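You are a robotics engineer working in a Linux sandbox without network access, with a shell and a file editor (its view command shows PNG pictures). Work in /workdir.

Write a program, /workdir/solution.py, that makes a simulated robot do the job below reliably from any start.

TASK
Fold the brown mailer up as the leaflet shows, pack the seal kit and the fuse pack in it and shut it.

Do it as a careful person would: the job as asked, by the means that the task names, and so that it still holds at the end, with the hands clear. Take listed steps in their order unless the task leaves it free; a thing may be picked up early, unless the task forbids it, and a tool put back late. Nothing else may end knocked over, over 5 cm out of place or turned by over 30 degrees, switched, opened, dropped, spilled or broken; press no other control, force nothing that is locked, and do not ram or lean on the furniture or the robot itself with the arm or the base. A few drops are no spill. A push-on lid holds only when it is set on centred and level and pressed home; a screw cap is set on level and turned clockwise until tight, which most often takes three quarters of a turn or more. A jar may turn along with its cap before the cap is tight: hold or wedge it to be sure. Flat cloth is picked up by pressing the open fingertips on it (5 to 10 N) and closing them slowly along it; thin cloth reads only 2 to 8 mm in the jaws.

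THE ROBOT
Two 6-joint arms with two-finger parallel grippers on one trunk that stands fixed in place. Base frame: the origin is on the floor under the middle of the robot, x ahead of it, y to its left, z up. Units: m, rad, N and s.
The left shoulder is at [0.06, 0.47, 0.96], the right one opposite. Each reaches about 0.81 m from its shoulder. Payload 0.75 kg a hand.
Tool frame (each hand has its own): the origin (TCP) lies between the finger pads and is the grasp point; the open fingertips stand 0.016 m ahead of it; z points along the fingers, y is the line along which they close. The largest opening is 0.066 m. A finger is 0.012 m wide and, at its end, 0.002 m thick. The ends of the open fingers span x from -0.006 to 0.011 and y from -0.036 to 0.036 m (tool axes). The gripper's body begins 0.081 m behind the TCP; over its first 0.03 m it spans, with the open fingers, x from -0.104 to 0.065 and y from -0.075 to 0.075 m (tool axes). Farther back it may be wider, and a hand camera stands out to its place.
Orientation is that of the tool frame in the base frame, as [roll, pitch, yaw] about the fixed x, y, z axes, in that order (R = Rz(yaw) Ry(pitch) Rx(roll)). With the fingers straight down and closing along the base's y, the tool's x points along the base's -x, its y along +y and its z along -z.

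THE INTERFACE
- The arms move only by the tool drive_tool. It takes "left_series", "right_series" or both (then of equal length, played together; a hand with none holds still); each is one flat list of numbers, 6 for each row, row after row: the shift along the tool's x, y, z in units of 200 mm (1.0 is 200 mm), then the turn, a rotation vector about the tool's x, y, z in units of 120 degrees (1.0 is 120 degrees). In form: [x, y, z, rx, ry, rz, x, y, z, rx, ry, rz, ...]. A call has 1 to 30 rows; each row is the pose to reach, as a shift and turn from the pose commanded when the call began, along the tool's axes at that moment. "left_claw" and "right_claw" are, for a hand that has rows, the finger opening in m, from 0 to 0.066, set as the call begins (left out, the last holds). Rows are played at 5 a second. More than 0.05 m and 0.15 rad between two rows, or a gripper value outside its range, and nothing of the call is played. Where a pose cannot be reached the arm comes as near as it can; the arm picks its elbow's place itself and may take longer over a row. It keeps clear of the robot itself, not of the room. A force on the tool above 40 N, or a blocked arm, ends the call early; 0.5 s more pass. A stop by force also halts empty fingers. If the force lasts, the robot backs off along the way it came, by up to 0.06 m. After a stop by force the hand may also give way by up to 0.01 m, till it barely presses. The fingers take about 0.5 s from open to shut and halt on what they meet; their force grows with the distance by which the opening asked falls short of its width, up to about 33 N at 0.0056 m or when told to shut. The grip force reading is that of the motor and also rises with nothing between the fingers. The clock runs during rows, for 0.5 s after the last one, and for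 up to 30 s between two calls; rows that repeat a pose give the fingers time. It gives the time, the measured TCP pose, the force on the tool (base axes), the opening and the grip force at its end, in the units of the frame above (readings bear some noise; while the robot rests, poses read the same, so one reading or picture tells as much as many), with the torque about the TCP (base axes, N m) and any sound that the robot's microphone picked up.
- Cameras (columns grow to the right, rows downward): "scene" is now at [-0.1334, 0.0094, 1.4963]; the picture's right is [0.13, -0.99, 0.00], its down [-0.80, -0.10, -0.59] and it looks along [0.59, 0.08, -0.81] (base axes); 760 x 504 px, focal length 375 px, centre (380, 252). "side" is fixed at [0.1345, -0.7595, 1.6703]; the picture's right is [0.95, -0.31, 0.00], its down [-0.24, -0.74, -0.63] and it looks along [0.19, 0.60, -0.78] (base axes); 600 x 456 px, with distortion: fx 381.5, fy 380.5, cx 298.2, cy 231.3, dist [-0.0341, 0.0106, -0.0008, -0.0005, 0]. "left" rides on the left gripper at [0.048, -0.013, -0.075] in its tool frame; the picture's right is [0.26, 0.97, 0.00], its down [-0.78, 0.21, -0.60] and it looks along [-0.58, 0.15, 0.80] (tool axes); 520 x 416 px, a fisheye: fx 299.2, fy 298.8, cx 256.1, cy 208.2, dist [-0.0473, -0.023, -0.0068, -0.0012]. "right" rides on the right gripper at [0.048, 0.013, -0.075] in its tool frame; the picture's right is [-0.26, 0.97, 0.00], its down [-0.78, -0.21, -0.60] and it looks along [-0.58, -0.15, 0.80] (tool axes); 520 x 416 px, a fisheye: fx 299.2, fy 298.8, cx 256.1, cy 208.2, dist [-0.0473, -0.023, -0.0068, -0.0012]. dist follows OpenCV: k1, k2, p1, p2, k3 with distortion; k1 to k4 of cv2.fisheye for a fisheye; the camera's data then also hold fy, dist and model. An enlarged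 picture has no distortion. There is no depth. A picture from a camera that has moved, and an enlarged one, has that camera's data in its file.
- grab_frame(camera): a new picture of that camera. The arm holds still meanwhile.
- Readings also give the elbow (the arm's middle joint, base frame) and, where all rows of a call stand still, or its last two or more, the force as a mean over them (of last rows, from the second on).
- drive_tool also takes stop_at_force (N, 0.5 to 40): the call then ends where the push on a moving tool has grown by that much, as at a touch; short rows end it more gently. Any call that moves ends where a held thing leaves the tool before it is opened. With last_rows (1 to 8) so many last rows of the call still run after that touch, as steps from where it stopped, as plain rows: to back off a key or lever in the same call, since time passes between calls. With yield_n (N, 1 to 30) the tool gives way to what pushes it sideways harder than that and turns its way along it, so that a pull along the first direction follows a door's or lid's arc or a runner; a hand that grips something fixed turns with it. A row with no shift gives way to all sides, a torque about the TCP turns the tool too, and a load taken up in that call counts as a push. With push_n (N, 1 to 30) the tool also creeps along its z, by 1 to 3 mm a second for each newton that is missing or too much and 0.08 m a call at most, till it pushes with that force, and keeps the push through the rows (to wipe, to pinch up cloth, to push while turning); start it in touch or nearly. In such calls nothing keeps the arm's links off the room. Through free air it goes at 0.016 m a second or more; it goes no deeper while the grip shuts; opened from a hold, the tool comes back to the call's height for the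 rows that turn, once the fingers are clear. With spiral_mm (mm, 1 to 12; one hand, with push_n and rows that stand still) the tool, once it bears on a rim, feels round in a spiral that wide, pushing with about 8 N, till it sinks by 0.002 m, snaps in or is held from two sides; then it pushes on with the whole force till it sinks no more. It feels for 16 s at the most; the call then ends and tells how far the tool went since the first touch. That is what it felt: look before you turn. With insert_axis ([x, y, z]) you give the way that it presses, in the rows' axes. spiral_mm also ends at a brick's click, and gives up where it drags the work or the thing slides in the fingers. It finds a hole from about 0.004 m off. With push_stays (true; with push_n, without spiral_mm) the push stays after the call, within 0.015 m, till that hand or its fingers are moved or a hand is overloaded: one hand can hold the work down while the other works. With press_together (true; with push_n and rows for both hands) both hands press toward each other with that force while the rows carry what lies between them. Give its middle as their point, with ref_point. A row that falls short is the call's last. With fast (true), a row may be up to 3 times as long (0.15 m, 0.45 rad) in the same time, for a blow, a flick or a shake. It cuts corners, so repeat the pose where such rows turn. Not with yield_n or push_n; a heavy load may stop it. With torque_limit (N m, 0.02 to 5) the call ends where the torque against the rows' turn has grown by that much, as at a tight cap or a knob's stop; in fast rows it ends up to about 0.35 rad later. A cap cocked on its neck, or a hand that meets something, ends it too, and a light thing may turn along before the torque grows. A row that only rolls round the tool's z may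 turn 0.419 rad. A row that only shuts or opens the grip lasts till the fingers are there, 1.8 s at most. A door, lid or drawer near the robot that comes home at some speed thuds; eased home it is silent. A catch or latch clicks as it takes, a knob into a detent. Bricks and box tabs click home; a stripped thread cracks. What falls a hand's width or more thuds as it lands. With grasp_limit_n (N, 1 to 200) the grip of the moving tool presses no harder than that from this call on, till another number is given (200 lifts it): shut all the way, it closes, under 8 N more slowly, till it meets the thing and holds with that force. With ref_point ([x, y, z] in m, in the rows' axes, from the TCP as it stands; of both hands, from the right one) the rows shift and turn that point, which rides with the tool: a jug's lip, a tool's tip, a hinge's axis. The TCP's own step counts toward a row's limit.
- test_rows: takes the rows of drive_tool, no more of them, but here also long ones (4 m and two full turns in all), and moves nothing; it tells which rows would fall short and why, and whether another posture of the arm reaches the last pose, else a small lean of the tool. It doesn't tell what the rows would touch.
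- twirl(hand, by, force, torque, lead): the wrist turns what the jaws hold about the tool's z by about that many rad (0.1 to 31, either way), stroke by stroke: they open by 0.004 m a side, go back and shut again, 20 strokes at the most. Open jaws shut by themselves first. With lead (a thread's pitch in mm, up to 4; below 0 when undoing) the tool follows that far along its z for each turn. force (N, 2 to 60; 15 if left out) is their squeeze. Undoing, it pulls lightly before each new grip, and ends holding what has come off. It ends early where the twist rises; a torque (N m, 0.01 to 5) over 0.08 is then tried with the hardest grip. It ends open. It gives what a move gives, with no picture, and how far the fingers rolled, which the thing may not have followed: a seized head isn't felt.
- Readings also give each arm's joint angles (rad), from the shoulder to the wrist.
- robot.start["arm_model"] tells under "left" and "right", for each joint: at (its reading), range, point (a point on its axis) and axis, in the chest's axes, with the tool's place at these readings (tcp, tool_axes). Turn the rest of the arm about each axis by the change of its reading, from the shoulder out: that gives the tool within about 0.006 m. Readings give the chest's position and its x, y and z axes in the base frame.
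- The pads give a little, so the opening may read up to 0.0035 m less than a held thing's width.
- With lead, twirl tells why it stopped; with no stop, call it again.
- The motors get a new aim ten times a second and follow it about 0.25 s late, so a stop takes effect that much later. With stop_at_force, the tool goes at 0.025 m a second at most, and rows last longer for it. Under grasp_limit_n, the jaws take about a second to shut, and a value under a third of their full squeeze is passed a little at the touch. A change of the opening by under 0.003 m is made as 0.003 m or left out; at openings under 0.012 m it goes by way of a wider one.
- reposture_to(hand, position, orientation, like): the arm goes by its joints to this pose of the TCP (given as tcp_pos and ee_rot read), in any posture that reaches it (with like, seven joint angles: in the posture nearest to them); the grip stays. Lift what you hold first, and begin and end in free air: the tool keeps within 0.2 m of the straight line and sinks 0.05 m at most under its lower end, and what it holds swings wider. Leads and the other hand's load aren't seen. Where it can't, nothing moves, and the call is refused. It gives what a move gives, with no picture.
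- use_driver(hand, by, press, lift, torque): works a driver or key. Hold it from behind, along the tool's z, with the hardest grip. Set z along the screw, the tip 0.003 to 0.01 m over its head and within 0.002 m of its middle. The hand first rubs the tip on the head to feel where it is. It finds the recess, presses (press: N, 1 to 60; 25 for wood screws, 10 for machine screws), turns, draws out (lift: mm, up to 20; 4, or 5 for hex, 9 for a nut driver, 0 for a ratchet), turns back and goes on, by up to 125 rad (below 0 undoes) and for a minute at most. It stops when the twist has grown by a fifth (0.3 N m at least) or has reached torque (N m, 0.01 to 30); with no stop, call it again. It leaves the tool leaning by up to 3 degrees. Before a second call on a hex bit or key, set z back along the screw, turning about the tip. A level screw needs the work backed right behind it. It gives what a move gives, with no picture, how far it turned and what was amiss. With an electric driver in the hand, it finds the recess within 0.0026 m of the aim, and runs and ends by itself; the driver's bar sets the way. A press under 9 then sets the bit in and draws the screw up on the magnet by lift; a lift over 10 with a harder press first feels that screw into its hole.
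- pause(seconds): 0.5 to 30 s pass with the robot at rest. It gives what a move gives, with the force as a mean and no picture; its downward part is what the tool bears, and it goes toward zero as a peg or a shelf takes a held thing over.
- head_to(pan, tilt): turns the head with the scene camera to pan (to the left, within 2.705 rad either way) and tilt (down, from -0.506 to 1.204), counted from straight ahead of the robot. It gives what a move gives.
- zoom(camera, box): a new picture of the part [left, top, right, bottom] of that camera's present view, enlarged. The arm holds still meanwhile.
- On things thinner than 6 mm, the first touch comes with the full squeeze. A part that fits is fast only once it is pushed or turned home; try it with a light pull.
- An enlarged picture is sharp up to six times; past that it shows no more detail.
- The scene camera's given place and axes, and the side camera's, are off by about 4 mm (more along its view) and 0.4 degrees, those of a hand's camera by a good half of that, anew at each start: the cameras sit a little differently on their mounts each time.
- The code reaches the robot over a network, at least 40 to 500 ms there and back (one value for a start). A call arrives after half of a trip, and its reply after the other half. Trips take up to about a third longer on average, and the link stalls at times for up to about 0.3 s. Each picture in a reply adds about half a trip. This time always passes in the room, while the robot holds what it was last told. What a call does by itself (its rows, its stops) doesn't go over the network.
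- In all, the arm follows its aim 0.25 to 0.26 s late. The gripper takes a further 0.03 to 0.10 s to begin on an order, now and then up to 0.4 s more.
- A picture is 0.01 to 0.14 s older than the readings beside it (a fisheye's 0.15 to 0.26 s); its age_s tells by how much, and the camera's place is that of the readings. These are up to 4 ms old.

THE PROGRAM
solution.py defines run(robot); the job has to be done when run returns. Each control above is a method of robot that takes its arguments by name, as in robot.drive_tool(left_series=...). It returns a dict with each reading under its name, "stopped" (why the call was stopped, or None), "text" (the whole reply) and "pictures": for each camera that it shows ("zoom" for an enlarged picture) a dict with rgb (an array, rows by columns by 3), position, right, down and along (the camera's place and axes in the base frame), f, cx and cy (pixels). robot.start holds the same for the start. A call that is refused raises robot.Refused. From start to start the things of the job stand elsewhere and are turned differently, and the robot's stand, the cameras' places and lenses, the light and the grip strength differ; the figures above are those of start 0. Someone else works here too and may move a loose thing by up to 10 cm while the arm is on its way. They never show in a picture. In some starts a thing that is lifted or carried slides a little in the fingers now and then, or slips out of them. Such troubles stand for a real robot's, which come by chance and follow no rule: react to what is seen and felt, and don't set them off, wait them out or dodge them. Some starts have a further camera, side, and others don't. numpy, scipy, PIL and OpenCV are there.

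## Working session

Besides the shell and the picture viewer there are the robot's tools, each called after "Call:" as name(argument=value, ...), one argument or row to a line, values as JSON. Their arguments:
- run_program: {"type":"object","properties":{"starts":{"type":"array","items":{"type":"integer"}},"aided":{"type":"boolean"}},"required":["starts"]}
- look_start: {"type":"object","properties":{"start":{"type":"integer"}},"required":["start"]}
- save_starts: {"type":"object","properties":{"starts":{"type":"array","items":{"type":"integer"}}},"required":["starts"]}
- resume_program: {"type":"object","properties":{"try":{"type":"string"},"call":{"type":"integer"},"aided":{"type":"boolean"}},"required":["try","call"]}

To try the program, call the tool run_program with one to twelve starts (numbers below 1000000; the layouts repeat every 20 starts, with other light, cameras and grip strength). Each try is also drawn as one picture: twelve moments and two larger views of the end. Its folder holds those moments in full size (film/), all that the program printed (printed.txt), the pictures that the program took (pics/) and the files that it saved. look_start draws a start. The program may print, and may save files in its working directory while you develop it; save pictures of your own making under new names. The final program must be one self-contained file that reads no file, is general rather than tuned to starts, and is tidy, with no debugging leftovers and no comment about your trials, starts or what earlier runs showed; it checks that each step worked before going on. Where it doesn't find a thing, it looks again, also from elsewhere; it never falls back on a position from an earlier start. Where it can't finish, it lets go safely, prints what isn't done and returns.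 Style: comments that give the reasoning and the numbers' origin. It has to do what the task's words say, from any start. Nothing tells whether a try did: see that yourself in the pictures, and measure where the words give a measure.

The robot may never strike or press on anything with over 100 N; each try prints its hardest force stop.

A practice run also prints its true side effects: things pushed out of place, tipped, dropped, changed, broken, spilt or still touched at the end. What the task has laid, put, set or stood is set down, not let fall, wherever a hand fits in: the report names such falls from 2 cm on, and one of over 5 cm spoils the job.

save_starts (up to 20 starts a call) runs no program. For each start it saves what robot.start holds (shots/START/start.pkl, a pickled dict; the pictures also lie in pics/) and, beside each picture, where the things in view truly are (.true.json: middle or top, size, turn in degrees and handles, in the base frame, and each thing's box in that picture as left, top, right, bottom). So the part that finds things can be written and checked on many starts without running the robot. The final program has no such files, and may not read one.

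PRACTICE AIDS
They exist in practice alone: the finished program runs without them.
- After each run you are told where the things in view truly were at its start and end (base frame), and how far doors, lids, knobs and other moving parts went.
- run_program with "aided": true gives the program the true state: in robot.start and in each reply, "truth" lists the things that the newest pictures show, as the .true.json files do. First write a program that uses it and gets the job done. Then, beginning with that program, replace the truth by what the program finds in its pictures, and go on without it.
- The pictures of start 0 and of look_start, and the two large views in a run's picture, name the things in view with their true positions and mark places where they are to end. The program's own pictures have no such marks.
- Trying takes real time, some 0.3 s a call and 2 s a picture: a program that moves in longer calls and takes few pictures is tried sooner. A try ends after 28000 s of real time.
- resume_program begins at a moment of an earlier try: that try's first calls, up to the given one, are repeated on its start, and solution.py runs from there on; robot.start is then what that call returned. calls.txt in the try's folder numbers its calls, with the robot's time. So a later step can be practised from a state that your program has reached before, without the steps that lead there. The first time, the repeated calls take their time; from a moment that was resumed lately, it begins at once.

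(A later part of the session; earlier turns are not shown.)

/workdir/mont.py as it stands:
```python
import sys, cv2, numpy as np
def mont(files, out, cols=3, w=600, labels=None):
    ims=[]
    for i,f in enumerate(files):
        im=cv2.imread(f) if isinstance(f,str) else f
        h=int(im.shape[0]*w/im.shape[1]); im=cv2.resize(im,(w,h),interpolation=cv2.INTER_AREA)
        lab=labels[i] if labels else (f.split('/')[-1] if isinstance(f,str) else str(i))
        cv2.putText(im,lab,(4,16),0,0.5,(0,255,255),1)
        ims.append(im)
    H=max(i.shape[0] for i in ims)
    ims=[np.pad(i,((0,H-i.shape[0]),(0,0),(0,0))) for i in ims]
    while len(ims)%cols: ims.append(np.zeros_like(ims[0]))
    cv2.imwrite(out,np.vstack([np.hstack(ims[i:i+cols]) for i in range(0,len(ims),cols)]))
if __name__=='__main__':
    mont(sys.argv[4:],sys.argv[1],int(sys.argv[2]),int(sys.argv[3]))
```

View /workdir/tmp/a.png

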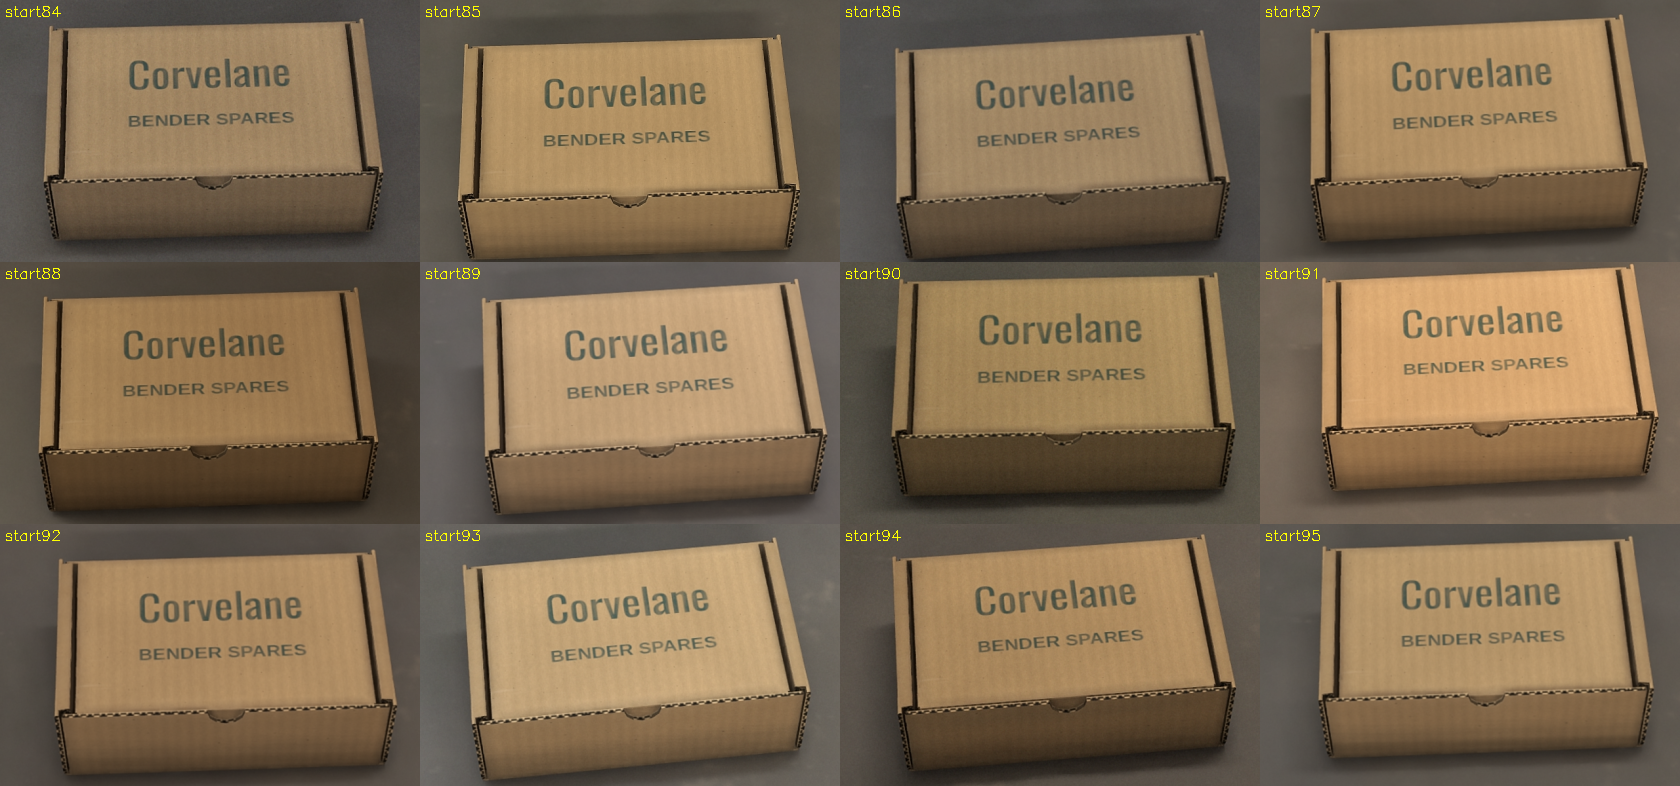

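```bash
cd /workdir && cat tmp/ends.py; ls -la tmp/a.png; for d in runs/095_start*; do echo "== $d"; tail -n 6 $d/printed.txt; done; ls runs/095_start84
```

```text
import sys,glob,cv2,numpy as np
sys.path.insert(0,'/workdir')
from mont import mont
I=[];L=[]
for D in sorted(glob.glob('/workdir/runs/%s_*'%sys.argv[1])):
    f=sorted(glob.glob(D+'/pics/*_zoom.png'))[-2]; I.append(cv2.imread(f)[20:420,60:700].copy()); L.append(D.split('_')[-1])
mont(I,'/workdir/tmp/a.png',4,420,L)
-rw-r--r-- 1 agent agent 1690098 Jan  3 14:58 tmp/a.png
== runs/095_start84
Trouble: the seal kit has been moved
The mailer is folded, packed and shut.
== runs/095_start85
The mailer is folded, packed and shut.
== runs/095_start86
The mailer is folded, packed and shut.
== runs/095_start87
The mailer is folded, packed and shut.
== runs/095_start88
The mailer is folded, packed and shut.
== runs/095_start89
The mailer is folded, packed and shut.
== runs/095_start90
Trouble: the fuse pack has been moved
The mailer is folded, packed and shut.
== runs/095_start91
Trouble: stopped in row 5 (left hand): the held thing left the tool; the commanded pose is now the measured one
The mailer is folded, packed and shut.
== runs/095_start92
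The mailer is folded, packed and shut.
== runs/095_start93
Trouble: the seal kit has been moved
The mailer is folded, packed and shut.
== runs/095_start94
The mailer is folded, packed and shut.
== runs/095_start95
The mailer is folded, packed and shut.
calls.txt
film
film.png
pics
printed.txt
solution.py
```

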